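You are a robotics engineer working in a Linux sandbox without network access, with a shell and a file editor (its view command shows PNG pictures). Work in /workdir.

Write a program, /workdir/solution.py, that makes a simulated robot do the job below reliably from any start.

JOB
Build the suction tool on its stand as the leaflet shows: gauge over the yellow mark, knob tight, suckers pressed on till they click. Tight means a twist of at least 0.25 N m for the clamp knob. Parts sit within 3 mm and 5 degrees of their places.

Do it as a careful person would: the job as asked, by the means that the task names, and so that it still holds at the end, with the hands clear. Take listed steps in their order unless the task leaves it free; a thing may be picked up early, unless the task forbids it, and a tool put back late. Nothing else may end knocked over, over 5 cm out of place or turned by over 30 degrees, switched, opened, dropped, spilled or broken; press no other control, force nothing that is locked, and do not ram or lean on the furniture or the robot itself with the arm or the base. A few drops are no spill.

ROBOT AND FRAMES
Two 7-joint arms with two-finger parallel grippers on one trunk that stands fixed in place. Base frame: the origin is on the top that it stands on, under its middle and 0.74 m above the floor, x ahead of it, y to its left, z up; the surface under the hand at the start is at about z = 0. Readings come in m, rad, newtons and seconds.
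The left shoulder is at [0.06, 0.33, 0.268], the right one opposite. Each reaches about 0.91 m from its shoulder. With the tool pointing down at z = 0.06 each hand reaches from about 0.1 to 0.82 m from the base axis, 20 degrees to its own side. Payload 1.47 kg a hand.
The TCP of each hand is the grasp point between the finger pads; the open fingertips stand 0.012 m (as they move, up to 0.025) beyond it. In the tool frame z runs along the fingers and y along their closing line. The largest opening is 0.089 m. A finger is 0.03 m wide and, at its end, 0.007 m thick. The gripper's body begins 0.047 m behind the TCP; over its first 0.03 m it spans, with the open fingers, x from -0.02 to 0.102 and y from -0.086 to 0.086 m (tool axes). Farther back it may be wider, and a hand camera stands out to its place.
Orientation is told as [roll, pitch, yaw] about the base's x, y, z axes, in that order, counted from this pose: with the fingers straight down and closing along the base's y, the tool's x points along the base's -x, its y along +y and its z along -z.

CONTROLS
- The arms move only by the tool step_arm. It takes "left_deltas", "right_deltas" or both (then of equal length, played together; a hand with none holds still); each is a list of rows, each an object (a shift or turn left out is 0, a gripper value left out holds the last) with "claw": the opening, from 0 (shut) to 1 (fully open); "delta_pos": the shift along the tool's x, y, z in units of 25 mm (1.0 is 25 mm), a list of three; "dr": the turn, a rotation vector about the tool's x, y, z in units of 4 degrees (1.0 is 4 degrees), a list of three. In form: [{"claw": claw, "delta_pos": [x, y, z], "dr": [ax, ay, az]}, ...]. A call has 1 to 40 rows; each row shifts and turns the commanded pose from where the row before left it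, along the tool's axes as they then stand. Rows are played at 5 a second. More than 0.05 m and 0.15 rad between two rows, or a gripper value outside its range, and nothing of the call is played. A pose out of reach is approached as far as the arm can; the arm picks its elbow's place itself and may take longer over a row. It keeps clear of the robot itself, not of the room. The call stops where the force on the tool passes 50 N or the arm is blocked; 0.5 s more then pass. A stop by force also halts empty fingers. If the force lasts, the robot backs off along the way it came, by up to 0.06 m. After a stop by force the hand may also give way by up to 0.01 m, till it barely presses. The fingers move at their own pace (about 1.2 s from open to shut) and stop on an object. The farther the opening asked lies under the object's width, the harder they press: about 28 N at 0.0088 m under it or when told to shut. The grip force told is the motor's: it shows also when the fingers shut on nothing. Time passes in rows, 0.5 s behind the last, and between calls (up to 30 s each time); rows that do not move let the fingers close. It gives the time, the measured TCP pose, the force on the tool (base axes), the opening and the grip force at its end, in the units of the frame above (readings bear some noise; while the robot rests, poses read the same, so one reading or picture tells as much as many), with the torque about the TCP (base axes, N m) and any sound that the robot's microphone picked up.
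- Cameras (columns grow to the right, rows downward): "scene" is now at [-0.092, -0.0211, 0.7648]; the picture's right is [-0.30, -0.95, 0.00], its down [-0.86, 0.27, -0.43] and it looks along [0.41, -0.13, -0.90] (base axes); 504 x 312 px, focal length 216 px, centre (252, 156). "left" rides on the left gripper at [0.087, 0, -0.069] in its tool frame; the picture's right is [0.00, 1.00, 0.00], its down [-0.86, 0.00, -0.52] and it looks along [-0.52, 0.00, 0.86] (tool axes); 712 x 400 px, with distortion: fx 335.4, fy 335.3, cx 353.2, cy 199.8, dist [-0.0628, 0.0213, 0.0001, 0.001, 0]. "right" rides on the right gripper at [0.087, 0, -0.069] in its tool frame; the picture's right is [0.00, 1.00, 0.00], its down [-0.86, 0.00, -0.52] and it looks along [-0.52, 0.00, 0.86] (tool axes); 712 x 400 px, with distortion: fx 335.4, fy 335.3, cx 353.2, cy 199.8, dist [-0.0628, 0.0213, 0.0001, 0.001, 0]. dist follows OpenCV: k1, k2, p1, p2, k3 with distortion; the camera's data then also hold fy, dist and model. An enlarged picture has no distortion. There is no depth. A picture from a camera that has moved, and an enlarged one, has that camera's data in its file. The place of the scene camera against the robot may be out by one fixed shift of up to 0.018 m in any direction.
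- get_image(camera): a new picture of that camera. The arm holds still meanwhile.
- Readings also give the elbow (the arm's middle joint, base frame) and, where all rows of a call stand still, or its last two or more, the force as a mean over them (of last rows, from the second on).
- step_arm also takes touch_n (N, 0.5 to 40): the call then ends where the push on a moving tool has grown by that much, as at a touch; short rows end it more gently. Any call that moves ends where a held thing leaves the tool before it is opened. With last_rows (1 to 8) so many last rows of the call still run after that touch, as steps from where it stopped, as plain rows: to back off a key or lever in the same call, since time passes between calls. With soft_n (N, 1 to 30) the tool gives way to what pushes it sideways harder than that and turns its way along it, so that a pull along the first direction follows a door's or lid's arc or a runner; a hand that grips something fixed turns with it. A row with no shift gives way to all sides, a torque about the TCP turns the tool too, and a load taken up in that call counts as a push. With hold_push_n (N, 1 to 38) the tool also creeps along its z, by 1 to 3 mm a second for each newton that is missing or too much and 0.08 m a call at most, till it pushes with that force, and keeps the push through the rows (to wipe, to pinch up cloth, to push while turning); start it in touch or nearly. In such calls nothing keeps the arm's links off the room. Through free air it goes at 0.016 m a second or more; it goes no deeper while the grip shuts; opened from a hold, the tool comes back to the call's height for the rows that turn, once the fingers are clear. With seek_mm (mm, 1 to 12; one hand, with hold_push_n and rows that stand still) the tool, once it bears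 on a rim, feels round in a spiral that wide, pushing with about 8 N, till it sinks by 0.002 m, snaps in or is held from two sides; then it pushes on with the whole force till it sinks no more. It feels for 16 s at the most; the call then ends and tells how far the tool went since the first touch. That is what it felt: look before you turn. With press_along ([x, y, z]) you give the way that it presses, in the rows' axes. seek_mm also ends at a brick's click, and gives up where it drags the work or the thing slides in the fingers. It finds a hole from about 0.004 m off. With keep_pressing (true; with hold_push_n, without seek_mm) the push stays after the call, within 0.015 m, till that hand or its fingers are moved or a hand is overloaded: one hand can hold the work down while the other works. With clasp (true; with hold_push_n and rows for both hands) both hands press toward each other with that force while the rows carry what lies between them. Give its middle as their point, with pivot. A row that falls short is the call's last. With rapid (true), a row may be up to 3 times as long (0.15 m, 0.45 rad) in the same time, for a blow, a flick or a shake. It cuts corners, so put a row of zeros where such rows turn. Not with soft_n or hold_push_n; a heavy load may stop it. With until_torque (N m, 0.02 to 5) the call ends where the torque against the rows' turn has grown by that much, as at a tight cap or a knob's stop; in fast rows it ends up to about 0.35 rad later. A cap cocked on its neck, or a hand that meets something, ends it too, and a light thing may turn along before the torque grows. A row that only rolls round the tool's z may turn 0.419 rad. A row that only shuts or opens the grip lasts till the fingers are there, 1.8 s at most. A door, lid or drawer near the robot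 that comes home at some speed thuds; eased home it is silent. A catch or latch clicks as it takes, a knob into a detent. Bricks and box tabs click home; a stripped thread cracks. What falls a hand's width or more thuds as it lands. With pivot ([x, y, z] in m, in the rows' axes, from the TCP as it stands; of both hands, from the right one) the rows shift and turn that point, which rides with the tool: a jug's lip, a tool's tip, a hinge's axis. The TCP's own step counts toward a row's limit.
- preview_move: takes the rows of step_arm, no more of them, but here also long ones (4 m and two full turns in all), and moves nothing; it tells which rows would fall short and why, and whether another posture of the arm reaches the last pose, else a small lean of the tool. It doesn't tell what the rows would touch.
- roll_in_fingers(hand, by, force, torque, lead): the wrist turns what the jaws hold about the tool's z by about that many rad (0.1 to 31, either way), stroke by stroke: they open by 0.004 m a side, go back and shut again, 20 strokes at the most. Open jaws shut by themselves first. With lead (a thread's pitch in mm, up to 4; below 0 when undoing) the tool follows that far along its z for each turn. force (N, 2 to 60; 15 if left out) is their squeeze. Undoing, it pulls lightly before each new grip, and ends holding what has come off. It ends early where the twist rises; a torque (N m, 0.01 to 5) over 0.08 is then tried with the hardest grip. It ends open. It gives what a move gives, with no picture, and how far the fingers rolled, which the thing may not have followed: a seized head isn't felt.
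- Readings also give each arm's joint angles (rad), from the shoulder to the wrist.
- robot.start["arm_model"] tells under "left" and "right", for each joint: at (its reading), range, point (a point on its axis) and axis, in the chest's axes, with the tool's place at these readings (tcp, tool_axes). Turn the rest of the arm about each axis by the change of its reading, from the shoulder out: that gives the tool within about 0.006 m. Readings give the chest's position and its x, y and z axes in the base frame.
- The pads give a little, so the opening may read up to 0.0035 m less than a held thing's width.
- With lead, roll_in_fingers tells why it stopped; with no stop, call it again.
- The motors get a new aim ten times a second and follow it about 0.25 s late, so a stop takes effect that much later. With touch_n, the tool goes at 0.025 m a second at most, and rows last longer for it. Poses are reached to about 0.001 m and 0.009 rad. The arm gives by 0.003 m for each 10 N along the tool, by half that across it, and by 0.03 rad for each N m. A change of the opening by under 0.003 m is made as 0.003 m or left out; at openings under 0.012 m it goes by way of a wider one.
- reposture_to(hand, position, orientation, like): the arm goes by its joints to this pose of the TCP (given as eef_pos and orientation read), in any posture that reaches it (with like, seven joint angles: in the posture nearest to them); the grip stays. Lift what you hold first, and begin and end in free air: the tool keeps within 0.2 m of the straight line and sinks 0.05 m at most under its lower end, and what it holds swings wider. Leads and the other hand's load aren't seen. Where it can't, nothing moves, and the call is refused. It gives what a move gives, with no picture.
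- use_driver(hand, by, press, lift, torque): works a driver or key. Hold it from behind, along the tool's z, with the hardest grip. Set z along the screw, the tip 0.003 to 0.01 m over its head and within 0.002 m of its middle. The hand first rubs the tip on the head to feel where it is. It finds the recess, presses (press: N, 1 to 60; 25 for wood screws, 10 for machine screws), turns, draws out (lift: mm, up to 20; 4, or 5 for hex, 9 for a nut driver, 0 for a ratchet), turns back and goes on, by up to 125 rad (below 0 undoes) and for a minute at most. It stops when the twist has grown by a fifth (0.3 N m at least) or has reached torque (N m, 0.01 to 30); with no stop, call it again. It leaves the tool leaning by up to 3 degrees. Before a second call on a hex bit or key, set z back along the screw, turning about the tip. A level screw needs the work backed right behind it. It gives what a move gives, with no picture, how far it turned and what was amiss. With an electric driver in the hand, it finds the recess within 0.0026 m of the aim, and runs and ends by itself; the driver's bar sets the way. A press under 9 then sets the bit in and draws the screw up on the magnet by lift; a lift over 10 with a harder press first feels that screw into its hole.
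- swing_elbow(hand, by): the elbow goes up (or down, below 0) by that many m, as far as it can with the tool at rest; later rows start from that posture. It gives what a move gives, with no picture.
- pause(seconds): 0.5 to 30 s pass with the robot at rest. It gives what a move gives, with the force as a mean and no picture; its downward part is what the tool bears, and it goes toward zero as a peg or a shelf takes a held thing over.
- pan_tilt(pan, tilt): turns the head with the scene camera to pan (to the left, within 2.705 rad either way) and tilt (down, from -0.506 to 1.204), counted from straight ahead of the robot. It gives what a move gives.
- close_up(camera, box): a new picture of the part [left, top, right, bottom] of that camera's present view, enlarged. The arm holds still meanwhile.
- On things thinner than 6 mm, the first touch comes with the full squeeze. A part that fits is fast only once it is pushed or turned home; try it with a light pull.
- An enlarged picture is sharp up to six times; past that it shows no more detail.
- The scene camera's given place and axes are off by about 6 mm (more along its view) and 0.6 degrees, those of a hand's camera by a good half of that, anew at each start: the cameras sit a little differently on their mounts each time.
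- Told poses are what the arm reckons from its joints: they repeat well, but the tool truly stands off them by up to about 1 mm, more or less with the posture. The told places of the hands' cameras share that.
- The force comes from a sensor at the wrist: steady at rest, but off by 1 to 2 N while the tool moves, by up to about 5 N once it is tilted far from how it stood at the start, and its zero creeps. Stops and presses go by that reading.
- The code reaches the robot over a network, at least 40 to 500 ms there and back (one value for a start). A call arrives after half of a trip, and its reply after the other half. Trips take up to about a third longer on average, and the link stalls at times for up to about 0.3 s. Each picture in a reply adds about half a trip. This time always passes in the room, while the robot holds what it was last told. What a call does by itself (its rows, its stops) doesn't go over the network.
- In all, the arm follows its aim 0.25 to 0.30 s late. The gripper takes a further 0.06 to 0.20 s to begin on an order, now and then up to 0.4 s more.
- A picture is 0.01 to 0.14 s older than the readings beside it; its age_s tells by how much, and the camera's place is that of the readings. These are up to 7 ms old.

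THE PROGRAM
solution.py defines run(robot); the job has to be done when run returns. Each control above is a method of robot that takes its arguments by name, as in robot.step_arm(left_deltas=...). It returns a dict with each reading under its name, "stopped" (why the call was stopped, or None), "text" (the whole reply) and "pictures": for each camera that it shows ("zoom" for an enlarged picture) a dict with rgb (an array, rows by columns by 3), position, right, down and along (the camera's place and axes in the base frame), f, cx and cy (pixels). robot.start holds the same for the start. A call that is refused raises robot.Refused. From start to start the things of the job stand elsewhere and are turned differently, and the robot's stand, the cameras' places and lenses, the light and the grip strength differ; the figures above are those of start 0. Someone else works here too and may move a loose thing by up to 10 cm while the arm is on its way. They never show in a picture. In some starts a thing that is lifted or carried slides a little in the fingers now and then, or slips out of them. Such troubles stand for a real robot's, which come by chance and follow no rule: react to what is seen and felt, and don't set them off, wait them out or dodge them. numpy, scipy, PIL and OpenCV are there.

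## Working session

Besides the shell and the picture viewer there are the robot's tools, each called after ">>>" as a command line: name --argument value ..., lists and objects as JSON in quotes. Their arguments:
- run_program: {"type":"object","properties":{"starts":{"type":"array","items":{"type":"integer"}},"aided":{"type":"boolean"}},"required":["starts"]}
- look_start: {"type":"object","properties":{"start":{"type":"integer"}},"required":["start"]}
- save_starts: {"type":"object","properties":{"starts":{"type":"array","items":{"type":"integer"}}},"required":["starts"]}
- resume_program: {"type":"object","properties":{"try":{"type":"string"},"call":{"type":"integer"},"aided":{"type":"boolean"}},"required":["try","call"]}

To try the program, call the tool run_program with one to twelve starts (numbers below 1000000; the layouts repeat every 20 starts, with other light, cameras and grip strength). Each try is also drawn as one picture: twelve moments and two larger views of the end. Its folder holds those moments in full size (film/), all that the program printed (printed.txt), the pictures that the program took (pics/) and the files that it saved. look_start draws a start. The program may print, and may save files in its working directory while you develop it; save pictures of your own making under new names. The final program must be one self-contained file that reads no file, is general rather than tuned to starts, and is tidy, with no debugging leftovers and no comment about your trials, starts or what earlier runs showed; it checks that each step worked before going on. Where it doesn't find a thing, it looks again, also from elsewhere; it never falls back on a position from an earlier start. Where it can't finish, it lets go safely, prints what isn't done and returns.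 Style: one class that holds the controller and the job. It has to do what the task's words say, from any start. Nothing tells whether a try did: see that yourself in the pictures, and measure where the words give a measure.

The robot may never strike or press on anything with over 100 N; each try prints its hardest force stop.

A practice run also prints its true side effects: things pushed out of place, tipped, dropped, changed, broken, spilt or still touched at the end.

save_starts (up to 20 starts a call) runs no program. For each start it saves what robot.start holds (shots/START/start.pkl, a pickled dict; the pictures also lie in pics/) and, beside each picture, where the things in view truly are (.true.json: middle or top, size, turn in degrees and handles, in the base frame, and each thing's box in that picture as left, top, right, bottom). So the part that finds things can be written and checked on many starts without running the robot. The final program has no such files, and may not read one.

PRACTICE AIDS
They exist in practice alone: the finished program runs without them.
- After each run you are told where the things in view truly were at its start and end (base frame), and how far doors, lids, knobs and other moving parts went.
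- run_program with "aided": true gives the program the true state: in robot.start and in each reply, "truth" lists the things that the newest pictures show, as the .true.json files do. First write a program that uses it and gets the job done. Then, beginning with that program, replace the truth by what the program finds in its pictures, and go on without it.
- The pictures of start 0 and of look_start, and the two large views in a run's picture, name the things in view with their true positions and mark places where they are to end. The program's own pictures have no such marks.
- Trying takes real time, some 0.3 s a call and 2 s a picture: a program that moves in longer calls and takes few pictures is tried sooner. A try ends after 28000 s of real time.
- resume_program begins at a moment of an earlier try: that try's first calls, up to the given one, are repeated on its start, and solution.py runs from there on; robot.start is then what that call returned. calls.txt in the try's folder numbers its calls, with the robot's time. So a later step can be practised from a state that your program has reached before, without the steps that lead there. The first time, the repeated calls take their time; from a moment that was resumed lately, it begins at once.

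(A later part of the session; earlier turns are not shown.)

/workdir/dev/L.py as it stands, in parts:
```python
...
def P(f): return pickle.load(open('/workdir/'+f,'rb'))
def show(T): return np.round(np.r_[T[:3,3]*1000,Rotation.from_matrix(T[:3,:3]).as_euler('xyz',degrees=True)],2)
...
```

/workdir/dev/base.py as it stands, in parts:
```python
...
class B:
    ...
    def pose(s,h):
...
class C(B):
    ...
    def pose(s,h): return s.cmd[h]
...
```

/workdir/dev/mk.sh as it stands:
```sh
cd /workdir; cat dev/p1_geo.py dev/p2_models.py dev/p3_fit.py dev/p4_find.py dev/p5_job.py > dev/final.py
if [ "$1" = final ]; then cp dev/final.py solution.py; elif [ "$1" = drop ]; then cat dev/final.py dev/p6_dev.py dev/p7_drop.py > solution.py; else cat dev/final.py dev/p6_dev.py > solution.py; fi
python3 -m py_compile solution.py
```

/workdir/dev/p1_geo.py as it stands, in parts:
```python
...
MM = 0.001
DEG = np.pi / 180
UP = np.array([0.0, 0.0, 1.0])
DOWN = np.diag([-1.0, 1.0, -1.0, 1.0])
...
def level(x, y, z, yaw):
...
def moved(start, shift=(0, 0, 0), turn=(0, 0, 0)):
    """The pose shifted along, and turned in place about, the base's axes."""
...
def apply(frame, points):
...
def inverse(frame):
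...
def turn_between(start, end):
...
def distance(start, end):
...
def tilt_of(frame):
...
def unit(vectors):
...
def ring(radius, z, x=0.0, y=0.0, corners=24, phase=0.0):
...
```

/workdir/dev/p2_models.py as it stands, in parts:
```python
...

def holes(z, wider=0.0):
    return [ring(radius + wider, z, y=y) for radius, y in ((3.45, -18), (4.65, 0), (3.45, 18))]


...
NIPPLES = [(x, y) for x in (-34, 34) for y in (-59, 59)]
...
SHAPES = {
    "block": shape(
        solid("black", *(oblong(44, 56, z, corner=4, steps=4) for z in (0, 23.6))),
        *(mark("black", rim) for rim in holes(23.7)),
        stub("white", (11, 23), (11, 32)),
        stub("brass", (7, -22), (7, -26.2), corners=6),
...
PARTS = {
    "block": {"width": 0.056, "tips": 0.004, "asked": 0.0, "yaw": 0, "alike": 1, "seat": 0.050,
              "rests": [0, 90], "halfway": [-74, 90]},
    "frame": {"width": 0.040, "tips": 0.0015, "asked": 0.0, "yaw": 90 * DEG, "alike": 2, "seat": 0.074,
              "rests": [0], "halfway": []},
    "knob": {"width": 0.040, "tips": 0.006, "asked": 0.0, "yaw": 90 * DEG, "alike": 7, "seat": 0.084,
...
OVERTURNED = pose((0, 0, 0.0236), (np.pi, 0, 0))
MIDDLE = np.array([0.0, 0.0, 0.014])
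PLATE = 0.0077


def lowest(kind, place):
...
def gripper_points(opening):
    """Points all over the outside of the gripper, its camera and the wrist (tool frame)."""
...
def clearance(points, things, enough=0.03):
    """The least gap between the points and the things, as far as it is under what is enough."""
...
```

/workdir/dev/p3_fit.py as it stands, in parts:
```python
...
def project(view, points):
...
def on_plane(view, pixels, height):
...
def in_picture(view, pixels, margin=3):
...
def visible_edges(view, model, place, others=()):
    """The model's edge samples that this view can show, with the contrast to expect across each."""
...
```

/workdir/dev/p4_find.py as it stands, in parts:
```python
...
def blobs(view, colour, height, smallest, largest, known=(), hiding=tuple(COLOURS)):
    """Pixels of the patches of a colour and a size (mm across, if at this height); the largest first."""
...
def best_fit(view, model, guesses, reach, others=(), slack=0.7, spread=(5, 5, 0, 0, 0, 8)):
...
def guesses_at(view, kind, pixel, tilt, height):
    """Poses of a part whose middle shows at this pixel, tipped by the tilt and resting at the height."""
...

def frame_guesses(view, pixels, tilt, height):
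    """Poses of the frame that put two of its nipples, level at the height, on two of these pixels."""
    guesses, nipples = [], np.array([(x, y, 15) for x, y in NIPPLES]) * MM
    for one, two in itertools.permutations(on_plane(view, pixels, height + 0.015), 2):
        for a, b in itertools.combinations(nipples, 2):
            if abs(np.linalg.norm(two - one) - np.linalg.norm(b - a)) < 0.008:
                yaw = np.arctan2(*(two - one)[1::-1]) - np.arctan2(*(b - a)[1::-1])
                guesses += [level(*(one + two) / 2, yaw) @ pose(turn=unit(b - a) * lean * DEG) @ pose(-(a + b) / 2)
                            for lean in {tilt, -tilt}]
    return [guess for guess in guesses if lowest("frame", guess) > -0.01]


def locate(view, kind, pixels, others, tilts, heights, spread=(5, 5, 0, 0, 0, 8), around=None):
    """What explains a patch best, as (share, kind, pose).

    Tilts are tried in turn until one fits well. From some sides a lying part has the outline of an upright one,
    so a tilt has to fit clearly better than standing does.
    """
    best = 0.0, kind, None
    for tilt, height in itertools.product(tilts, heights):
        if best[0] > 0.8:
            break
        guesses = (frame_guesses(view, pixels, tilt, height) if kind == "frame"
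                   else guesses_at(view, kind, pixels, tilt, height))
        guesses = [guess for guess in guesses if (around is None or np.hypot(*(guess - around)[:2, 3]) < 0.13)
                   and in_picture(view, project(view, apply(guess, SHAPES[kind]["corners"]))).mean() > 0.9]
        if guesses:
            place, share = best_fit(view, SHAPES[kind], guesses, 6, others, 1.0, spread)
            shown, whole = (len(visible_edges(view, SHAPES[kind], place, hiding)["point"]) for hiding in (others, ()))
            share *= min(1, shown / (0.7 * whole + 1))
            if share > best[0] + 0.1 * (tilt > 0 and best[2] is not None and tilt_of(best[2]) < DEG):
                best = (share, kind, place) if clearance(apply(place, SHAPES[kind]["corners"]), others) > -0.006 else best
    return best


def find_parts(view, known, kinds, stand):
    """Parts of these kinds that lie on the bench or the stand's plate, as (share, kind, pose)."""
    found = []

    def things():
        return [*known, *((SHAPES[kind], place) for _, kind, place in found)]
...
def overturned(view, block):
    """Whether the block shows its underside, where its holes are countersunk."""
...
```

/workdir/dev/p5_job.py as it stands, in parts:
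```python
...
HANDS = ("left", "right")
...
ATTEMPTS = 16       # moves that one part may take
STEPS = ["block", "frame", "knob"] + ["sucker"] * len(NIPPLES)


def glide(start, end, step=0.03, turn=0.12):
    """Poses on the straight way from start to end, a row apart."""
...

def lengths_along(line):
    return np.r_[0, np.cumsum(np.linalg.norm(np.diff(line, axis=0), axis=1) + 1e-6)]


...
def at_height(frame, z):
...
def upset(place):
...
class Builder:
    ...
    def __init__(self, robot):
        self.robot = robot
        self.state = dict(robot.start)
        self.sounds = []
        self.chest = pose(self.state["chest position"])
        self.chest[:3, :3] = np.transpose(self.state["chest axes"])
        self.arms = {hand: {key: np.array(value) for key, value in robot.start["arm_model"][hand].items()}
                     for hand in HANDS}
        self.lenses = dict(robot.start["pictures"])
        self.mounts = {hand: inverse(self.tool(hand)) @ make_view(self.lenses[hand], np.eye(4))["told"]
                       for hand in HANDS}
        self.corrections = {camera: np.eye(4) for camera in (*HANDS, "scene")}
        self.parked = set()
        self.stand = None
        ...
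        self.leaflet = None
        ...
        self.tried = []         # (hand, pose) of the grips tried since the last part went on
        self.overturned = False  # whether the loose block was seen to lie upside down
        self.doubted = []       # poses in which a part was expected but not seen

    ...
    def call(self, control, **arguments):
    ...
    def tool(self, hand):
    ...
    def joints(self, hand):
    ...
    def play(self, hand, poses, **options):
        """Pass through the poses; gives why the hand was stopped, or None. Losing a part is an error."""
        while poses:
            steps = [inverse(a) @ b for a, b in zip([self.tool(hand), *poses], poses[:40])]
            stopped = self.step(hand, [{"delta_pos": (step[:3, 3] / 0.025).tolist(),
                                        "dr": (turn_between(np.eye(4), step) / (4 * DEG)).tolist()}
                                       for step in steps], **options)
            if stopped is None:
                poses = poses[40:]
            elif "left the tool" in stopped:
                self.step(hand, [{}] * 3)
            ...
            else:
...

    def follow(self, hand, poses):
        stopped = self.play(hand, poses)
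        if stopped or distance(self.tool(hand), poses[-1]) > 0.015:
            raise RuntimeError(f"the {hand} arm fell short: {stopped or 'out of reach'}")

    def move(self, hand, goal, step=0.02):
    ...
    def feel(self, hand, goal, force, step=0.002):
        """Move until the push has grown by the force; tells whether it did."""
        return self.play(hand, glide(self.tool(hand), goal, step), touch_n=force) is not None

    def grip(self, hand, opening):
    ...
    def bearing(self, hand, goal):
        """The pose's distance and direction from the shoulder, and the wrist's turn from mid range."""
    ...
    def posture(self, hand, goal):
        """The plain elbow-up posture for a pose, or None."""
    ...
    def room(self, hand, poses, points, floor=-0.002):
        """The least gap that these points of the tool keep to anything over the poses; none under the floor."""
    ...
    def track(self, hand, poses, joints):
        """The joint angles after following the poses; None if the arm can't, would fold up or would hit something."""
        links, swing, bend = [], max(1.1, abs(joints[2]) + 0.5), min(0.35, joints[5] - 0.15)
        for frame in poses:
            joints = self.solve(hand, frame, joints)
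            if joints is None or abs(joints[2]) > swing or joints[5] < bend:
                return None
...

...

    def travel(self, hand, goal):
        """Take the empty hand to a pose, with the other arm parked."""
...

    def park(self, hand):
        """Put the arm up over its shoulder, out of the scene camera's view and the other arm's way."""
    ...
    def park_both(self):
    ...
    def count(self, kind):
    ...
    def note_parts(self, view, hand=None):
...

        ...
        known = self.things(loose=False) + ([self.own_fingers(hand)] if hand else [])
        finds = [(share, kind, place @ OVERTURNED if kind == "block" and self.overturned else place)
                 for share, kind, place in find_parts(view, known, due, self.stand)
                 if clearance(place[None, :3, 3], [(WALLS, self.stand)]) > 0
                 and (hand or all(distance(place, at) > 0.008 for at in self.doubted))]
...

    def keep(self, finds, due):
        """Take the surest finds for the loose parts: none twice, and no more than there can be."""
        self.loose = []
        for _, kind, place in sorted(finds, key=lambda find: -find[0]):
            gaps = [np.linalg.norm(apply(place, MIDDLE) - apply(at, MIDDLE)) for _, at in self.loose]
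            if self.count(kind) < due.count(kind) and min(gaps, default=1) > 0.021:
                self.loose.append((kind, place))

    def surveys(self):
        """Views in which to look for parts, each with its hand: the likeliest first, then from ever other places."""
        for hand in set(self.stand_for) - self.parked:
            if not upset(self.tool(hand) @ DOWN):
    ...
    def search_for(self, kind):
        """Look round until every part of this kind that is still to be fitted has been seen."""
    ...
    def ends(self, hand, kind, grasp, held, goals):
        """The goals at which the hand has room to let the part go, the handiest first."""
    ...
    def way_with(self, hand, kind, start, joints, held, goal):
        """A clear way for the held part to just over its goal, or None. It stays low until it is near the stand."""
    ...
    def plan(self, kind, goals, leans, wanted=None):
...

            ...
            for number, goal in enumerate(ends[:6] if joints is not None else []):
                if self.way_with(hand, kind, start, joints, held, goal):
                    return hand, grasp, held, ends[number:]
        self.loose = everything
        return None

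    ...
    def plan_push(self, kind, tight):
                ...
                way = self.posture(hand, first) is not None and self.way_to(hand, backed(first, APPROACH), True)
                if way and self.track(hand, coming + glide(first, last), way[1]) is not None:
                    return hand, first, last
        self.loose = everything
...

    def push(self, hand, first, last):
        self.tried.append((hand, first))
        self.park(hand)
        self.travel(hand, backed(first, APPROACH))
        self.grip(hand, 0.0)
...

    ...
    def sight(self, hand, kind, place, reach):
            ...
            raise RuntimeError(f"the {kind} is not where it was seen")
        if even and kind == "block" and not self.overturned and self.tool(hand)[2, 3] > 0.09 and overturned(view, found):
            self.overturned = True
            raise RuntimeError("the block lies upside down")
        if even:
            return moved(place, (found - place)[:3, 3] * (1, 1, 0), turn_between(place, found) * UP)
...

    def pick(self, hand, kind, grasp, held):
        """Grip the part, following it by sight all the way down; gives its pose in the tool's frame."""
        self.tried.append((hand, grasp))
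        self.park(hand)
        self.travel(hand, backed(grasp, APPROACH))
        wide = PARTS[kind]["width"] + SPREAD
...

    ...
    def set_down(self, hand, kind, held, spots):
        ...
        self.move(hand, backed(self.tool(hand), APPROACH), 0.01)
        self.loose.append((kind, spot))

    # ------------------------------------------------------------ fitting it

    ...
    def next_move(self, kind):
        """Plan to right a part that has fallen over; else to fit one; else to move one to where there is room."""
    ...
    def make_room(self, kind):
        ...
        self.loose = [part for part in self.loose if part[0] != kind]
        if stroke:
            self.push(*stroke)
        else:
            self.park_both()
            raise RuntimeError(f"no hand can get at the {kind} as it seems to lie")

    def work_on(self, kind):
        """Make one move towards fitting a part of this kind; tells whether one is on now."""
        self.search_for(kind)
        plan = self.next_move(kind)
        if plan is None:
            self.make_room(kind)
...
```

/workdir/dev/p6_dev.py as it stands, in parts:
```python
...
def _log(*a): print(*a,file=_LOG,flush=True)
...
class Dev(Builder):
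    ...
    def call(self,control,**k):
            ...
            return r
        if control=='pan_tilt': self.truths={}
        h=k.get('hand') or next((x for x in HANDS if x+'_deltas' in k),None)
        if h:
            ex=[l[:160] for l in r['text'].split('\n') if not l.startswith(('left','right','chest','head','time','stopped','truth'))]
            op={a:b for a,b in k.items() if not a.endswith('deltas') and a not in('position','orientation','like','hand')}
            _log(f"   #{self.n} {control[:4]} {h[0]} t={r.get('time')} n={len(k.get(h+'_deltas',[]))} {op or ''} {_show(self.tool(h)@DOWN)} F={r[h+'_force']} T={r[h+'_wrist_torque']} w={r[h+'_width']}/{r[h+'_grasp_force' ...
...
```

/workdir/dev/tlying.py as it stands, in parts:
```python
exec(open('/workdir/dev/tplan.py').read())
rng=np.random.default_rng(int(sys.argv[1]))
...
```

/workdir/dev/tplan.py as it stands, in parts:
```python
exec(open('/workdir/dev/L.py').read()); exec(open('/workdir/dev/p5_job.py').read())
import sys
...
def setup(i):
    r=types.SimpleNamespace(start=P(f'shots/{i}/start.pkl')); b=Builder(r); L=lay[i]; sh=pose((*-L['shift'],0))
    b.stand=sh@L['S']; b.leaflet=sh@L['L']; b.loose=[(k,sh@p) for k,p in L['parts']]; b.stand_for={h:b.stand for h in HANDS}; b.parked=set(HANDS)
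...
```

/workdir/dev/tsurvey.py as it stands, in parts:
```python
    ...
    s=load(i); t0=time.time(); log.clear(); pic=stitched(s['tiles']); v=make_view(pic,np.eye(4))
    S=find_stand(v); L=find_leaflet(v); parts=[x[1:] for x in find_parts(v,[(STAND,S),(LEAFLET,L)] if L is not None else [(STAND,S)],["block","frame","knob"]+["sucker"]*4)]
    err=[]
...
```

```bash
cd /workdir && python3 dev/st.py 028; grep -n "DROP" runs/028_start12/log.txt; grep -n -A6 "^DROP frame" runs/028_start12/log.txt | cut -c1-200
```

```text
028_start1 
  r-bl {146.0, -162.0, 12.0 t180} !!dev drop 
  l-bl | t125 S76 t76~ 
  r-fr {17.0, -99.0, 36.0 t21} !!dev drop 
  l-fr DOWN 
  l-fr | t99 
  r-kn {9.0, 50.0, 95.0 t0} !!dev drop 
  r-kn | t121 R19 R15 R2! 
  l-su 0212/14.9 {34.0, -59.0, 104.0 t0} !!dev drop 
  l-su 0212/15.1 | t124 P143 <snap> P141 
  r-su 0212/14.8 {-31.0, 64.0, 112.0 t7} !!dev drop <thud> 
  r-su 0212/14.9 | t124 P143 <snap> P141 
  r-su 0288/28.1 {33.0, -60.0, 104.0 t0} {-86.0, 50.0, 14.0 t84} !!dev drop 
  l-su 0288/27.7 | t130 S124 t124 P143 <snap> P141 
  r-su !!the sucker lies too close to something for this g 
  r-su !!the sucker lies too close to something for this g 
  r-su !!the sucker lies too close to something for this g 
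  r-su 0212/15.5 DOWN 
  r-su 0208/15.3 DOWN 
  r-su 0212/15.0 {6.0, -113.0, 14.0 t84} !!dev drop 
  r-su 0212/15.3 DOWN 
  l-su 0208/15.0 | t124 <snap> P141
028_start4 
  r-bl <thud> {25.0, -63.0, 19.0 t169} !!dev drop 
  r-bl DOWN 
  r-bl !!the block lies upside down 
  l-bl DOWN 
  l-bl DOWN 
  l-bl !!the block lies upside down 
  r-bl DOWN 
  r-bl DOWN 
  r-bl !!the block lies upside down 
  r-bl DOWN 
  r-bl !!the block lies too close to something for this gr 
  r-bl DOWN 
  r-bl | t76 
  l-fr {-16.0, -72.0, 18.0 t7} !!dev drop 
  l-fr DOWN 
  r-fr | t99 
  r-kn <thud> {64.0, 54.0, 15.0 t31} !!dev drop 
  l-kn DOWN 
  l-kn | t126 S121 t121 R19 R15 R2! 
  r-su 0211/17.3 <thud> {-27.0, 309.0, 15.0 t0} {183.0, 248.0, 15.0 t180} {-122.0, 260.0, 15.0 t0} !!dev drop 
  l-su 0211/16.5 | t132 S124 t124 P143 <snap> P142 
  l-su !!the sucker is not where it was seen 
  r-su 0215/15.9 <thud> !!dev drop 
  r-su 0215/15.8 | t131 S124 t124 <snap> P142 
  l-su !!the sucker is not where it was seen 
  r-su 0207/15.0 DOWN 
  r-su 0211/16.7 DOWN 
  r-su 0211/17.0 {34.0, 59.0, 104.0 t0} !!dev drop 
  r-su 0296/27.6 | t130 S124 t124 P143 <snap> P142 
  l-su !!the sucker is not where it was seen 
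  r-su 0207/15.5 DOWN 
  r-su 0211/17.8 DOWN 
  r-su 0215/16.9 <thud> !!dev drop 
  r-su 0207/16.7 DOWN 
  r-su !!step_arm was refused: row 1 steps farther than a  
  r-su 0211/16.7 !!the part is not between the fingers 
  r-su 0215/15.9 DOWN 
  r-su !!step_arm was refused: row 1 steps farther than a  
  r-su 0211/16.7 DOWN 
  r-su 0211/17.0 | t129 S124 t124 <snap> P142
028_start9 
  l-bl {106.0, -27.0, 28.0 t90} !!dev drop !!no hand can get at the block as it seems to lie 
  PUSH 
  PUSH 
  l-bl | t104 S74 t74~ 
  r-fr {10.0, -124.0, 16.0 t3} !!dev drop !!no hand can get at the frame as it seems to lie 
  r-fr | t104 S98 t98 
  l-kn <thud> {218.0, 83.0, 11.0 t180} !!dev drop 
  r-kn DOWN 
  r-kn DOWN 
  l-kn | t122 R18 R15 R3! 
  l-su !!the sucker is not where it was seen 
  r-su 0216/15.5 <thud> {87.0, 42.0, 14.0 t84} !!dev drop 
  r-su !!the sucker is not where it was seen 
  r-su 0216/15.2 | t130 S123 t123 P142 <snap> P141 
  r-su !!the right arm fell short: out of reach 
  l-su !!the sucker is not where it was seen 
  r-su 0208/15.1 DOWN 
  r-su 0216/15.3 DOWN 
  r-su 0216/15.4 {87.0, 42.0, 14.0 t84} {79.0, 304.0, 14.0 t84} !!dev drop 
  r-su 0216/15.4 DOWN 
  r-su 0216/15.3 | t126 S119 t119 <snap> P141 
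  r-su 0213/16.1 DOWN 
  r-su 0216/15.3 DOWN 
  r-su 0216/15.8 {33.0, -57.0, 106.0 t13} !!dev drop 
  l-su 0296/27.5 !!the part is not between the fingers 
  l-su !!the sucker is not where it was seen 
  r-su 0208/15.3 DOWN 
  r-su 0216/15.2 DOWN 
  r-su 0216/15.0 | t130 S123 t123 <snap> P141 
  r-su 0221/15.0 DOWN 
  r-su 0216/15.8 {-61.0, 130.0, 14.0 t84} !!dev drop 
  r-su !!the sucker is not where it was seen 
  r-su 0216/15.3 DOWN 
  r-su 0216/14.7 | t130 S124 t124 P142 <snap> P141
028_start12 
  l-bl <thud> {185.0, -161.0, 12.0 t0} !!dev drop 
  r-bl DOWN 
  l-bl | t75 
  r-fr {-46.0, -87.0, 48.0 t33} !!dev drop
028_start15 
  r-bl {131.0, -211.0, 12.0 t180} !!dev drop 
  r-bl | t75 
  r-fr {-58.0, -74.0, 18.0 t8} !!dev drop 
  l-fr | t101 
  r-kn DOWN 
  l-kn {139.0, 143.0, 11.0 t180} !!dev drop 
  r-kn !!the knob is not where it was seen 
  r-kn !!the knob moved away from the fingers 
  r-kn !!the knob moved away from the fingers 
  r-kn !!the knob moved away from the fingers 
  r-kn !!the knob moved away from the fingers 
  r-kn !!the knob moved away from the fingers 
  r-kn !!the knob moved away from the fingers 
  r-kn !!the knob moved away from the fingers 
  r-kn !!the knob moved away from the fingers 
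  r-kn !!the knob moved away from the fingers 
  r-kn !!the right arm fell short: out of reach 
  r-kn !!the knob moved away from the fingers 
  r-kn !!the right arm fell short: out of reach 
  r-kn !!the knob moved away from the fingers
028_start18 
  r-bl DOWN 
  r-bl {115.0, -103.0, 12.0 t0} !!dev drop 
  l-bl | t75 
  r-fr {1.0, -73.0, 54.0 t39} !!dev drop 
  r-fr DOWN 
  r-fr | t100 
  r-kn <thud, thud> {-210.0, 479.0, -727.0 t174} !!dev drop !!no hand can get at the knob as it seems to lie
67:DROP block [55.8 -54.6 121.9 -0.0 0.2 -0.6]
70:DROPPED at [185.0, -161.0, 12.0] [0.102, -0.166, 0.012] tilt 0
184:DROP frame [-0.2 -46.7 121.6 -0.1 -0.1 -180.0]
187:DROPPED at [-46.0, -87.0, 48.0] [0.317, -0.055, 0.048] tilt 33
184:DROP frame [-0.2 -46.7 121.6 -0.1 -0.1 -180.0]
185-   #143 step r t=330.1 n=3  [313.8 -116.0 146.8 0.1 0.2 135.1] F=[-0.3, -0.1, -0.3] T=[0.01, -0.03, 0.0] w=0.0601/0.1 q3,7=0.108,1.449 
186-   #144 step r t=331.8 n=5  [313.9 -116.0 146.9 0.1 0.2 135.1] F=[-0.2, 0.0, -0.3] T=[-0.01, -0.01, 0.0] w=0.0601/0.1 q3,7=0.108,1.449 
187-DROPPED at [-46.0, -87.0, 48.0] [0.317, -0.055, 0.048] tilt 33
188-!! work_on dev drop
189->> let_go ()
190-   #146 step r t=333.7 n=3  [313.8 -116.0 146.9 0.1 0.2 135.1] F=[-0.2, 0.0, -0.3] T=[-0.01, -0.01, 0.0] w=0.0747/0.0 q3,7=0.108,1.449 
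```

```bash
cd /workdir && sed -E "s/\{'stopped.*\} \|/ |/" runs/029_start15/out.txt | cut -c1-260; cat runs/029_start15/calls.txt | tail -8; ls runs/015_start0 runs/016_start* | head -20
```

```text
right 0  | right hand would fall short: row 1 (row 1: the arm would meet the robot's body; short by 0.072 m and 0.14 rad; no clear posture reaches the last pose from here)
right 1  | right hand would fall short: row 3 (row 3: the arm would meet the robot's body; short by 0.258 m and 0.0 rad; no clear posture reaches the last pose from here)
right 0  | every row is in reach
right 1  | every row is in reach
left 0  | every row is in reach
left 1  | left hand would fall short: row 3 (row 3: the arm would meet the other arm; short by 0.09 m and 0.0 rad; another posture of the arm reaches the last pose)
right 0  | right hand would fall short: row 1 (row 1: joint 2, 4 at its end (1 is at the shoulder); short by 0.112 m and 0.192 rad; another posture of the arm reaches the last pose)
right 1  | right hand would fall short: row 3 (row 3: the arm would meet the robot's body; short by 0.111 m and 0.0 rad; another posture of the arm reaches the last pose)
right 0  | every row is in reach
right 1  | every row is in reach
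right 0  | every row is in reach
right 1  | every row is in reach
left 0  | every row is in reach
left 1  | every row is in reach
13 14.1 s preview_move
14 14.2 s preview_move
15 14.4 s preview_move
16 14.6 s preview_move
17 14.8 s preview_move
18 14.9 s preview_move
19 15.1 s preview_move
20 15.2 s preview_move
runs/015_start0:
calls.txt
film.png
printed.txt
solution.py
survey.pkl

runs/016_start10:
calls.txt
film.png
printed.txt
solution.py
survey.pkl

runs/016_start2:
calls.txt
film.png
printed.txt
solution.py
survey.pkl
```

```bash
cd /workdir && mkdir -p /workdir/backup && cp -r dev/p[1-7]_*.py backup/ && python3 - <<'EOF'
import re
def sub(f, old, new, count=1):
    s=open(f).read()
    assert s.count(old)>=1, (f, old)
    assert count!=1 or s.count(old)==1, (f, old, s.count(old))
    open(f,'w').write(s.replace(old,new))
F2,F4,F5='dev/p2_models.py','dev/p4_find.py','dev/p5_job.py'
sub(F2,'''def holes(z, wider=0.0):
    return [ring(radius + wider, z, y=y) for radius, y in ((3.45, -18), (4.65, 0), (3.45, 18))]''',
'''def holes(z, wider=0.0, corners=24):
    return [ring(radius + wider, z, 0, y, corners) for radius, y in ((3.45, -18), (4.65, 0), (3.45, 18))]''')
s=open(F4).read()
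a=s.index('def frame_guesses'); 
s=s[:a]+'''def frame_guesses(view, pixels, tilt, height):
    """Poses of the frame that put two of its nipples, level at the height, on two of these pixels."""
    guesses = []
    for one, two in itertools.permutations(on_plane(view, pixels, height + BRASS[0, 2]), 2):
        for a, b in itertools.combinations(BRASS, 2):
            if abs(np.linalg.norm(two - one) - np.linalg.norm(b - a)) < 0.008:
                yaw = np.arctan2(*(two - one)[1::-1]) - np.arctan2(*(b - a)[1::-1])
                guesses += [level(*(one + two) / 2, yaw) @ pose(turn=unit(b - a) * lean * DEG) @ pose(-(a + b) / 2)
                            for lean in {tilt, -tilt}]
    return [guess for guess in guesses if lowest("frame", guess) > -0.01]


def leaning_frames(view, pixels):
    """Poses of the frame, leaning any way, that put three of its nipples on three of these pixels."""
    guesses = []
    for three in itertools.permutations((pixels - view["centre"]) / view["f"], 3):
        for corners in BRASS[[[0, 1, 2], [0, 1, 3]]]:
            _, turns, shifts = cv2.solveP3P(corners, np.array(three), np.eye(3), None, cv2.SOLVEPNP_P3P)
            guesses += [view["camera"] @ pose(shift.ravel(), turn.ravel())
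                        for turn, shift in zip(turns, shifts) if np.isfinite([turn, shift]).all()]
    return [guess for guess in guesses if tilt_of(guess) < 75 * DEG and -0.015 < lowest("frame", guess) < 0.1]


def rests(view, kind, pixels, tilts, heights):
    """One batch of guesses for each way in which a part may rest."""
    for tilt, height in itertools.product(tilts, heights):
        if kind == "frame":
            yield frame_guesses(view, pixels, tilt, height)
        else:
            yield guesses_at(view, kind, pixels, tilt, height)


def locate(view, kind, batches, others, spread=(5, 5, 0, 0, 0, 8), around=None):
    """The best fit of a part, as (share, kind, pose); batches of guesses are tried until one fits well.

    From some sides a lying part has the outline of an upright one, so lying has to fit clearly better than standing.
    """
    model, best = SHAPES[kind], (0.0, kind, None)
    for guesses in batches:
        guesses = [guess for guess in guesses if (around is None or np.hypot(*(guess - around)[:2, 3]) < 0.13)
                   and in_picture(view, project(view, apply(guess, model["corners"]))).mean() > 0.9]
        if guesses:
            place, share = best_fit(view, model, guesses, 6, others, 1.0, spread)
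            shown, whole = (len(visible_edges(view, model, place, hiding)["point"]) for hiding in (others, ()))
            share *= min(1, shown / (0.7 * whole + 1))
            lead = 0.1 * (best[2] is not None and tilt_of(best[2]) < DEG < tilt_of(guesses[0]))
            if share > best[0] + lead and clearance(apply(place, model["corners"]), others) > -0.006:
                best = share, kind, place
        if best[0] > 0.8:
            break
    return best


def find_parts(view, known, kinds, stand):
    """Parts of these kinds that lie on the bench or the stand's plate, as (share, kind, pose)."""
    found = []

    def things():
        return [*known, *((SHAPES[kind], place) for _, kind, place in found)]

    def accept(pixels, *candidates):
        points = apply(inverse(stand), on_plane(view, pixels, MIDDLE[2] + PLATE))
        height = PLATE * (np.abs(points[..., :2]).max(initial=0) < 0.055)
        finds = [locate(view, kind, rests(view, kind, pixels, PARTS[kind]["rests"], [height]), things())
                 for kind in candidates if kind in kinds]
        found.extend(sorted((find for find in finds if find[0] > 0.55), key=lambda find: -find[0])[:1])

    for pixel in blobs(view, "blue", 0.02, 12, 40, known)[:8]:
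        accept(pixel, "sucker")
    for pixel in blobs(view, "black", 0.015, 22, 75, things())[:6]:
        accept(pixel, "knob", "block")
    accept(blobs(view, "brass", 0.015, 6, 22, things())[:12], "frame")
    return found


def find_strays(view, known, kind, stand):
    """Parts of a kind that lie on the stand or lean against it, as (share, kind, pose)."""
    colour, smallest, largest = {"sucker": ("blue", 12, 60), "frame": ("brass", 5, 30)}.get(kind, ("black", 18, 110))
    patches = blobs(view, colour, 0.04, smallest, largest, known, (colour, "white"))
    tilts, finds = list(dict.fromkeys([0, 20, 42, *PARTS[kind]["rests"]])), []
    for pixels in [patches[:8]] if kind == "frame" else patches[:3]:
        batches = itertools.chain([leaning_frames(view, pixels[:6])] if kind == "frame" else [],
                                  rests(view, kind, pixels, tilts, (0.085, 0.003, 0.055, 0.028, 0.1)))
        finds.append(locate(view, kind, batches, known, (6, 6, 15, 12, 12, 12), stand))
    return [find for find in finds if find[0] > 0.55]


def countersinks(view, block):
    """How clearly the block's upper face shows the countersinks that its underside has round the holes."""
    def brightness(place, wider):
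        points = np.array([holes(23.7, wider + band, 48) for band in (-0.15, 0, 0.15)]) * MM
        pixels = project(view, apply(place, points)).reshape(3, -1, 2).astype(np.float32)
        return cv2.remap(view["layers"], pixels, None, cv2.INTER_LINEAR)[..., 0].reshape(3, -1, 6).mean(axis=(0, 2))

    contrasts = []
    for x, y in itertools.product(np.array([-0.3, 0, 0.3]) * MM, repeat=2):
        rim, face, farther = (brightness(block @ pose((x, y, 0)), wider) for wider in (0.75, 1.75, 2.75))
        contrasts.append(np.median((np.abs(rim - face) - np.abs(face - farther)) / (np.maximum(face, rim) + 2)))
    return max(contrasts)
'''
open(F4,'w').write(s)
sub(F2,'''MIDDLE = np.array([0.0, 0.0, 0.014])
''','''MIDDLE = np.array([0.0, 0.0, 0.014])
BRASS = np.array([(x, y, 15) for x, y in NIPPLES]) * MM
''')

# ---- job
sub(F5,'''        self.overturned = False  # whether the loose block was seen to lie upside down
''','''        self.last_block = None  # the pose in which the loose block was last known to lie
''')
sub(F5,'''def lengths_along(line):''','''def rows_through(poses):
    """The rows that take the tool from the first of the poses through the others."""
    steps = [inverse(a) @ b for a, b in zip(poses, poses[1:])]
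    return [{"delta_pos": (step[:3, 3] / 0.025).tolist(), "dr": (turn_between(np.eye(4), step) / (4 * DEG)).tolist()}
            for step in steps]


def lengths_along(line):''')
sub(F5,'''            steps = [inverse(a) @ b for a, b in zip([self.tool(hand), *poses], poses[:40])]
            stopped = self.step(hand, [{"delta_pos": (step[:3, 3] / 0.025).tolist(),
                                        "dr": (turn_between(np.eye(4), step) / (4 * DEG)).tolist()}
                                       for step in steps], **options)
            if stopped is None:
                poses = poses[40:]
''','''            stopped = self.step(hand, rows_through([self.tool(hand), *poses[:40]]), **options)
            if stopped is None:
                if distance(self.tool(hand), poses[:40][-1]) > 0.015:
                    return OUT_OF_REACH
                poses = poses[40:] and glide(self.tool(hand), poses[40], 0.045, 0.14) + poses[41:]
''')
sub(F5,'''        if stopped or distance(self.tool(hand), poses[-1]) > 0.015:
            raise RuntimeError(f"the {hand} arm fell short: {stopped or 'out of reach'}")
''','''        if stopped:
            raise RuntimeError(f"the {hand} arm fell short: {stopped}")
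''')
sub(F5,'''        return self.play(hand, glide(self.tool(hand), goal, step), touch_n=force) is not None
''','''        stopped = self.play(hand, glide(self.tool(hand), goal, step), touch_n=force)
        if stopped == OUT_OF_REACH:
            raise RuntimeError(f"the {hand} arm fell short: {stopped}")
        return stopped is not None
''')
sub(F5,'''STEPS = ["block", "frame", "knob"] + ["sucker"] * len(NIPPLES)
''','''STEPS = ["block", "frame", "knob"] + ["sucker"] * len(NIPPLES)
OUT_OF_REACH = "out of reach"
''')
sub(F5,'''            if joints is None or abs(joints[2]) > swing or joints[5] < bend:''','''            if joints is None or abs(joints[2]) > swing or joints[3] > fold or joints[5] < bend:''')
sub(F5,'''        links, swing, bend = [], max(1.1, abs(joints[2]) + 0.5), min(0.35, joints[5] - 0.15)
''','''        swing, fold, bend = max(1.1, abs(joints[2]) + 0.5), max(2.9, joints[3] + 0.05), min(0.35, joints[5] - 0.15)
        links = []
''')
sub(F5,'''    def travel(self, hand, goal):''','''    def in_reach(self, hand, *legs):
        """Whether the robot's own preview lets a parked arm go through these lists of poses."""
        staging = self.staging(hand, legs[0][-1])
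        poses = [self.tool(hand), moved(staging, turn=-self.bearing(hand, staging)[2] * UP), staging]
        poses += [frame for leg in legs for frame in leg[::-1 - len(leg) // 12][::-1]]
        try:
            return "fall short" not in self.call("preview_move", **{f"{hand}_deltas": rows_through(poses)})["text"]
        except RuntimeError:
            return len(legs) == 1 or self.in_reach(hand, *legs[:-1])

    def travel(self, hand, goal):''')
sub(F5,'''        finds = [(share, kind, place @ OVERTURNED if kind == "block" and self.overturned else place)
                 for share, kind, place in find_parts(view, known, due, self.stand)
''','''        finds = [(share, kind, place) for share, kind, place in find_parts(view, known, due, self.stand)
''')
sub(F5,'''        """Take the surest finds for the loose parts: none twice, and no more than there can be."""
        self.loose = []
        for _, kind, place in sorted(finds, key=lambda find: -find[0]):
''','''        """Take the surest finds for the loose parts: none twice, and no more than there can be.

        From afar the block's top and underside look alike, so it is taken to lie as it last did, or else upright.
        """
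        self.loose = []
        for _, kind, place in sorted(finds, key=lambda find: -find[0]):
            if kind == "block":
                place = max(place, place @ OVERTURNED, key=lambda at: (
                    self.last_block is not None and np.linalg.norm(turn_between(at, self.last_block)) < 1.2, at[2, 2]))
''')
sub(F5,'''        if even and kind == "block" and not self.overturned and self.tool(hand)[2, 3] > 0.09 and overturned(view, found):
            self.overturned = True
            raise RuntimeError("the block lies upside down")
''','''        if even and kind == "block" and not upset(found) and self.tool(hand)[2, 3] > 0.09:
            handled = len(self.tried) > 1
            if countersinks(view, found) > (0.11 if handled else 0.2):
                self.last_block = found @ OVERTURNED
                raise RuntimeError("the block lies upside down")
''')
sub(F5,'''        self.overturned = False
        return moved(held''','''        self.last_block = None
        return moved(held''')
sub(F5,'''        self.loose.append((kind, spot))
''','''        self.loose.append((kind, spot))
        self.last_block = spot if kind == "block" else None
''')
sub(F5,'''                if self.way_with(hand, kind, start, joints, held, goal):
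                    return hand, grasp, held, ends[number:]
''','''                onward = self.way_with(hand, kind, start, joints, held, goal)
                if onward and self.in_reach(hand, way[0], [grasp], onward[0]):
                    return hand, grasp, held, ends[number:]
                if onward and not self.in_reach(hand, way[0], [grasp]):
                    break
''')
sub(F5,'''                if way and self.track(hand, coming + glide(first, last), way[1]) is not None:
''','''                if (way and self.track(hand, coming + glide(first, last), way[1]) is not None
                        and self.in_reach(hand, way[0], [first], [last])):
''')
sub(F5,'''        self.search_for(kind)
        plan = self.next_move(kind)''','''        self.search_for(kind)
        self.park_both()
        plan = self.next_move(kind)''')
sub(F5,'''        if stroke:
            self.push(*stroke)
        else:
            self.park_both()
            raise RuntimeError(f"no hand can get at the {kind} as it seems to lie")
''','''        if not stroke:
            raise RuntimeError(f"no hand can get at the {kind} as it seems to lie")
        self.push(*stroke)
''')
sub(F5,'''        self.tried.append((hand, first))
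        self.park(hand)
''','''        self.tried.append((hand, first))
''')
sub(F5,'''        self.tried.append((hand, grasp))
        self.park(hand)
''','''        self.tried.append((hand, grasp))
''')
sub('dev/p6_dev.py',"""        if control=='pan_tilt': self.truths={}
""","""        if control=='pan_tilt': self.truths={}
        if control=='preview_move':
            _log(f"   #{self.n} preview",r['text'].split('\\n')[0][:200]); return r
""")
sub('dev/tplan.py',"r=types.SimpleNamespace(start=P(f'shots/{i}/start.pkl'))","r=types.SimpleNamespace(start=P(f'shots/{i}/start.pkl'),Refused=KeyError,preview_move=lambda **k:{'text':''})")
sub('dev/tsurvey.py','["block","frame","knob"]+["sucker"]*4)','["block","frame","knob"]+["sucker"]*4,S)')
EOF
sh dev/mk.sh && (python3 dev/tsurvey.py > /tmp/a.txt 2>&1 & python3 dev/tplan.py > /tmp/b.txt 2>&1; wait; cut -c1-150 /tmp/a.txt; cat /tmp/b.txt)
```

```text
0 8 1.2 14.5 su88 su94 su85 su86 su35 su50 su53 su34 su34 su54 su55 su29 su19 su32 su33 su20 kn28 kn33 kn30 kn42 bl88 kn92 bl21 bl34 fr77
1 7 0.0 12.4 le58 su89 su91 su90 su89 su23 su32 su38 su23 su19 su24 su31 su21 kn29 kn31 kn26 kn36 bl85 kn95 bl22 bl31 fr78
2 7 0.0 19.2 le60 su82 su84 su91 su88 su25 su30 su37 su21 su18 su26 su20 su21 su4 su26 su26 su24 kn26 kn32 kn25 kn38 bl87 kn93 bl22 bl31 kn31 kn34 kn4
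3 7 0.0 18.3 le59 su91 su91 su84 su88 su21 su30 su36 su19 su14 su22 su22 su13 kn24 kn29 kn27 kn38 bl88 kn95 bl22 bl36 kn23 kn28 kn33 kn42 bl20 bl31 fr
4 7 0.0 13.0 le57 su91 su90 su87 su91 su24 su34 su41 su27 su17 su28 su25 su20 kn24 kn27 kn24 kn37 bl86 kn95 bl27 bl36 fr64
5 7 0.0 15.7 le61 su87 su85 su89 su82 su28 su37 su38 su24 su19 su30 su27 su23 kn28 kn34 kn34 kn39 bl85 kn96 bl28 bl31 fr75
6 7 0.0 13.6 su91 su89 su89 su93 su38 su50 su49 su35 su19 su30 su30 su22 kn32 kn38 kn35 kn37 bl87 kn96 bl23 bl36 fr77
7 8 0.7 22.6 le64 su92 su93 su39 su50 su51 su28 su94 su90 su33 su48 su51 su33 su26 su38 su43 su24 su33 su26 su22 su17 kn28 kn29 kn34 kn26 bl86 kn95 bl
8 7 0.0 15.0 le64 su92 su34 su47 su48 su26 su31 su44 su48 su31 su89 su93 su91 su23 su33 su35 su24 kn25 kn27 kn25 kn35 bl85 kn96 bl23 bl31 fr82
9 7 0.0 14.9 le57 su91 su90 su92 su89 su27 su38 su42 su21 su16 su32 su32 su19 kn27 kn30 kn30 kn35 bl87 kn95 bl23 bl34 fr80
10 7 0.0 17.9 le59 su92 su91 su91 su90 su28 su37 su44 su19 su20 su34 su35 su24 kn29 kn36 kn31 kn28 bl88 kn96 bl26 bl36 kn29 kn35 kn37 kn45 bl18 bl20 f
11 7 0.0 16.7 le62 su90 su91 su86 su83 su30 su37 su44 su30 su31 su23 su26 su26 su18 su29 su28 su25 kn34 kn35 kn33 kn41 bl87 kn95 bl26 bl34 fr78
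12 7 0.0 23.3 le59 su91 su90 su90 su88 su28 su33 su42 su22 su16 su29 su21 su18 kn33 kn37 kn32 kn33 bl90 kn95 bl26 bl34 kn28 kn32 kn35 kn43 bl17 bl30 f
13 7 0.0 20.0 le61 su83 su83 su89 su93 su29 su35 su42 su23 su19 su26 su27 su20 su31 su26 su26 su31 kn30 kn35 kn37 kn36 bl86 kn88 bl26 bl36 kn28 kn34 k
14 7 0.0 13.1 le58 su87 su92 su89 su90 su29 su35 su44 su30 su19 su34 su31 su22 kn28 kn32 kn30 kn38 bl87 kn94 bl29 bl35 fr74
15 7 0.0 12.0 su89 su92 su90 su91 su34 su48 su50 su29 su32 su46 su47 su29 su27 su36 su35 su28 kn24 kn31 kn30 kn35 bl88 kn92 bl17 bl31 fr76
16 7 0.0 16.2 le56 su83 su88 su91 su82 su24 su32 su40 su27 su14 su26 su26 su16 kn26 kn35 kn28 kn39 bl86 kn95 bl25 bl35 kn27 kn33 kn35 kn43 bl12 bl22 f
17 7 0.0 16.4 le59 su88 su91 su90 su91 su25 su32 su39 su22 su21 su31 su28 su25 kn32 kn37 kn36 kn30 bl87 kn26 kn31 kn34 kn39 bl19 bl40 kn96 bl27 bl31 f
18 7 0.0 20.1 le57 su85 su90 su84 su88 su25 su32 su39 su22 su17 su27 su27 su20 kn23 kn29 kn24 kn34 bl84 kn95 bl22 bl32 kn28 kn32 kn35 kn44 bl15 bl29 f
19 7 0.0 22.9 le59 su89 su88 su88 su86 su26 su34 su38 su20 su29 su25 su27 su23 su19 su23 su23 su16 kn27 kn29 kn32 kn47 bl89 kn88 bl28 bl36 kn28 kn34 k
0 bl L31 low13 z12|fr L50 low29 z12|kl L37 low20 z12|sl L30 low14 z12|sr L19 low5 z12|MOVE r lean28>28 L14 low0 z3|sl L29 low14 z11|MOVE r lean42>42 L17 low0 z2|MOVE r lean14>14 L12 low0 z3|sl L44 low5 z14 39
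1 br L33 low15 z12|fr L51 low29 z12|kr L34 low13 z12|sl L22 low7 z12|sr L28 low12 z12|sr L39 low23 z12|sl L38 low11 z14 6
2 bl L38 low14 z12|fr L40 low8 z12|MOVE r lean14>14 L10 low0 z3|kr L46 low26 z12|sr L19 low5 z12|sl L24 low8 z11|sr L20 low5 z12|MOVE r lean42>42 L13 low0 z2|sl L42 low5 z12 26
3 MOVE r lean42>42 L22 low0 z2|br L39 low21 z12|fr L44 low22 z12|kr L26 low5 z12|sr L30 low10 z12|sr L36 low5 z12|sr L69 low5 z11|MOVE r lean42>42 L17 low0 z2|sr L42 low5 z12 23
4 br L38 low20 z12|fl L37 low15 z12|kr L25 low5 z12|sr L32 low17 z12|sl L33 low17 z12|sr L46 low30 z12|sr L51 low5 z14 14
5 bl L45 low27 z12|fl L41 low18 z12|MOVE r lean28>28 L24 low0 z3|kr L44 low26 z12|sr L31 low16 z12|sl L38 low23 z12|sr L25 low5 z11|MOVE l lean14>14 L49 low5 z15|sr L40 low5 z14 24
6 MOVE l lean55>55 L18 low0 z2|MOVE l lean28>28 L65 low5 z9|bl L39 low22 z12|fl L46 low5 z12|kl L24 low5 z12|sl L27 low15 z11|sl L44 low30 z12|sl L31 low5 z14|MOVE l lean42>42 L18 low0 z2|sl L36 low5 z12 91
7 br L50 low32 z12|fr L54 low33 z12|kr L28 low5 z12|sr L30 low12 z12|sr L21 low5 z12|sl L28 low13 z11|MOVE r lean42>42 L13 low0 z2|sr L37 low25 z11 12
8 br L43 low29 z11|fl L46 low5 z12|kl L35 low13 z12|sr L20 low5 z12|sl L35 low20 z12|MOVE r lean14>14 L9 low0 z3|sr L35 low20 z12|MOVE r lean42>42 L13 low0 z2|sr L34 low22 z11 48
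9 bl L31 low16 z11|fr L52 low31 z12|kl L39 low22 z12|sr L21 low8 z11|sr L49 low34 z12|sr L52 low17 z14|MOVE r lean42>42 L11 low0 z2|sr L41 low5 z12 17
10 bl L26 low7 z12|fr L42 low21 z12|kr L37 low20 z12|sr L33 low17 z12|sr L46 low29 z12|sr L53 low18 z14|MOVE r lean42>42 L12 low0 z2|sr L41 low5 z12 17
11 MOVE l lean55>55 ?|bl L40 low22 z12|fr L34 low12 z12|kr L26 low5 z12|sr L32 low17 z12|sr L21 low5 z12|sr L59 low25 z14|sr L46 low5 z14 19
12 bl L35 low17 z12|fr L51 low30 z12|kr L38 low17 z12|sr L36 low21 z12|sr L37 low20 z12|sr L56 low5 z12|MOVE r lean42>42 L16 low0 z2|sr L44 low9 z14 14
13 bl L31 low14 z11|fr L47 low19 z12|kr L58 low37 z12|sr L39 low24 z12|sr L22 low5 z12|sr L20 low5 z12|MOVE r lean42>42 L13 low0 z2|sr L31 low18 z11 13
14 bl L36 low17 z12|fl L40 low19 z12|kr L36 low15 z12|sr L29 low17 z11|sr L34 low19 z12|sr L42 low5 z11|sr L30 low5 z11 6
15 br L32 low18 z11|fr L57 low30 z11|MOVE r lean42>42 L34 low6 z5|kr L41 low20 z12|sl L27 low12 z12|sr L29 low14 z12|sr L18 low5 z12|sl L19 low5 z12 18
16 bl L34 low20 z11|fl L40 low19 z12|kr L37 low15 z12|sr L38 low20 z12|sr L19 low5 z12|sl L17 low5 z11|MOVE r lean28>28 L16 low0 z3|sr L40 low5 z12 10
17 br L26 low5 z12|fl L41 low19 z12|MOVE r lean28>28 L15 low0 z3|kr L32 low8 z12|sr L30 low17 z11|sr L34 low19 z12|sr L61 low25 z12|MOVE r lean14>14 L9 low0 z3|MOVE r lean14>14 L9 low0 z3|sr L46 low5 z12 43
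18 MOVE r lean28>28 L15 low0 z3|MOVE r lean14>14 L10 low0 z3|MOVE r lean14>14 L9 low0 z3|MOVE r lean14>14 L10 low0 z3|MOVE r lean14>14 L9 low0 z3|MOVE r lean14>14 L10 low0 z3|MOVE r lean14>14 L9 low0 z3|MOVE r lean14>14 L10 low0 z3|MOVE r lean14>14 L9 low0 z3|MOVE r lean14>14 L10 low0 z3|MOVE r lean14>14 L9 low0 z3|MOVE r lean14>14 L10 low0 z3 49
19 bl L32 low14 z12|fr L36 low15 z12|kr L56 low35 z12|sr L30 low15 z12|sr L36 low23 z11|sr L56 low5 z12|sl L33 low5 z14 21
```

```bash
cd /workdir && cat > /tmp/t.py <<'EOF'
import sys
src=open('/workdir/dev/tplan.py').read().split("if __name__")[0]
exec(src)
b=setup(18)
print(b.arms['left']['range'])
print(show(b.stand), [(k,show(p)) for k,p in b.loose if k=='block'])
for h in HANDS:
    for fl in (0,np.pi):
        g=at_height(b.stand,.09)@level(0,0,0,fl)@DOWN
        print(h,fl,np.round(b.bearing(h,g),2),b.posture(h,g),b.room(h,[g],gripper_points(.068)))
for r in (.15,.17,.19,.21,.25):
    g=level(.06+r,-.33,.03,np.pi)@DOWN; print(r,b.posture('right',g))
print(b.arms['right']['point'][0])
EOF
python3 /tmp/t.py; sed 's#/workdir/dev/p5_job.py#/workdir/backup/p5_job.py#' dev/tplan.py > /tmp/tplan_old.py; python3 /tmp/tplan_old.py 18 6 0 17
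```

```text
[[-3.05433  3.05433]
 [-2.02458  2.05949]
 [-3.05433  3.05433]
 [-0.05236  3.15905]
 [-3.05433  3.05433]
 [-1.65806  3.10669]
 [-3.05433  3.05433]]
[ 345.31 -148.73    0.      0.      0.   -134.63] [('block', array([ 128.68, -185.42,    0.  ,    0.  ,    0.  ,   64.63]))]
left 0 [ 0.56 -1.03  1.83] [ 1.03353685  0.45188146  0.00017114  1.85297191 -0.00000642  0.83671353  1.82507866] 0.013721119999999958
left 3.141592653589793 [ 0.56 -1.03 -1.32] [ 1.03366434  0.45209157  0.00026114  1.85264152 -0.00005949  0.83683392 -1.31626776] 0.013721119999999958
right 0 [0.34 0.57 0.23] [ 0.56578982 -0.19369076 -0.00028169  2.69757744 -0.00014359  0.63771783 -0.22601538] 0.013721119999999958
right 3.141592653589793 [ 0.34  0.57 -2.92] [ 0.565968   -0.19413908 -0.00007812  2.69799215 -0.00007493  0.63775218  2.9159003 ] 0.013721119999999958
0.15 None
0.17 None
0.19 [-0.56460332 -0.73837122  0.98345686  3.15905     0.99900515  0.7294612  -0.58563219]
0.21 [-0.00109636 -0.45385723 -0.00028229  3.15876253 -0.00031922  0.4366697  -0.00076914]
0.25 [-0.00089177 -0.27015728 -0.00030571  3.02332408 -0.00024834  0.38840322 -0.00066488]
[ 0.06 -0.33  0.  ]
18 MOVE r lean28>28 L15 low0 z3|br L38 low20 z12|fr L51 low30 z12|kr L26 low5 z12|sr L33 low18 z12|sr L35 low20 z12|sr L58 low22 z14|sr L38 low17 z12 10
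6 MOVE l lean42>42 L20 low0 z2|bl L48 low31 z12|fl L56 low29 z12|kl L24 low5 z12|sl L27 low15 z11|sl L44 low30 z12|sl L31 low5 z14|MOVE l lean42>42 L18 low0 z2|sl L41 low5 z11 32
0 bl L31 low13 z12|fr L50 low29 z12|kl L37 low20 z12|sl L30 low14 z12|sr L19 low5 z12|MOVE r lean28>28 L14 low0 z3|sl L29 low14 z11|MOVE r lean28>28 L18 low0 z3|sr L62 low28 z14 17
17 br L26 low5 z12|fl L41 low19 z12|MOVE r lean28>28 L15 low0 z3|kr L32 low8 z12|sr L30 low17 z11|sr L34 low19 z12|sr L47 low32 z12|sr L61 low25 z12 7
```

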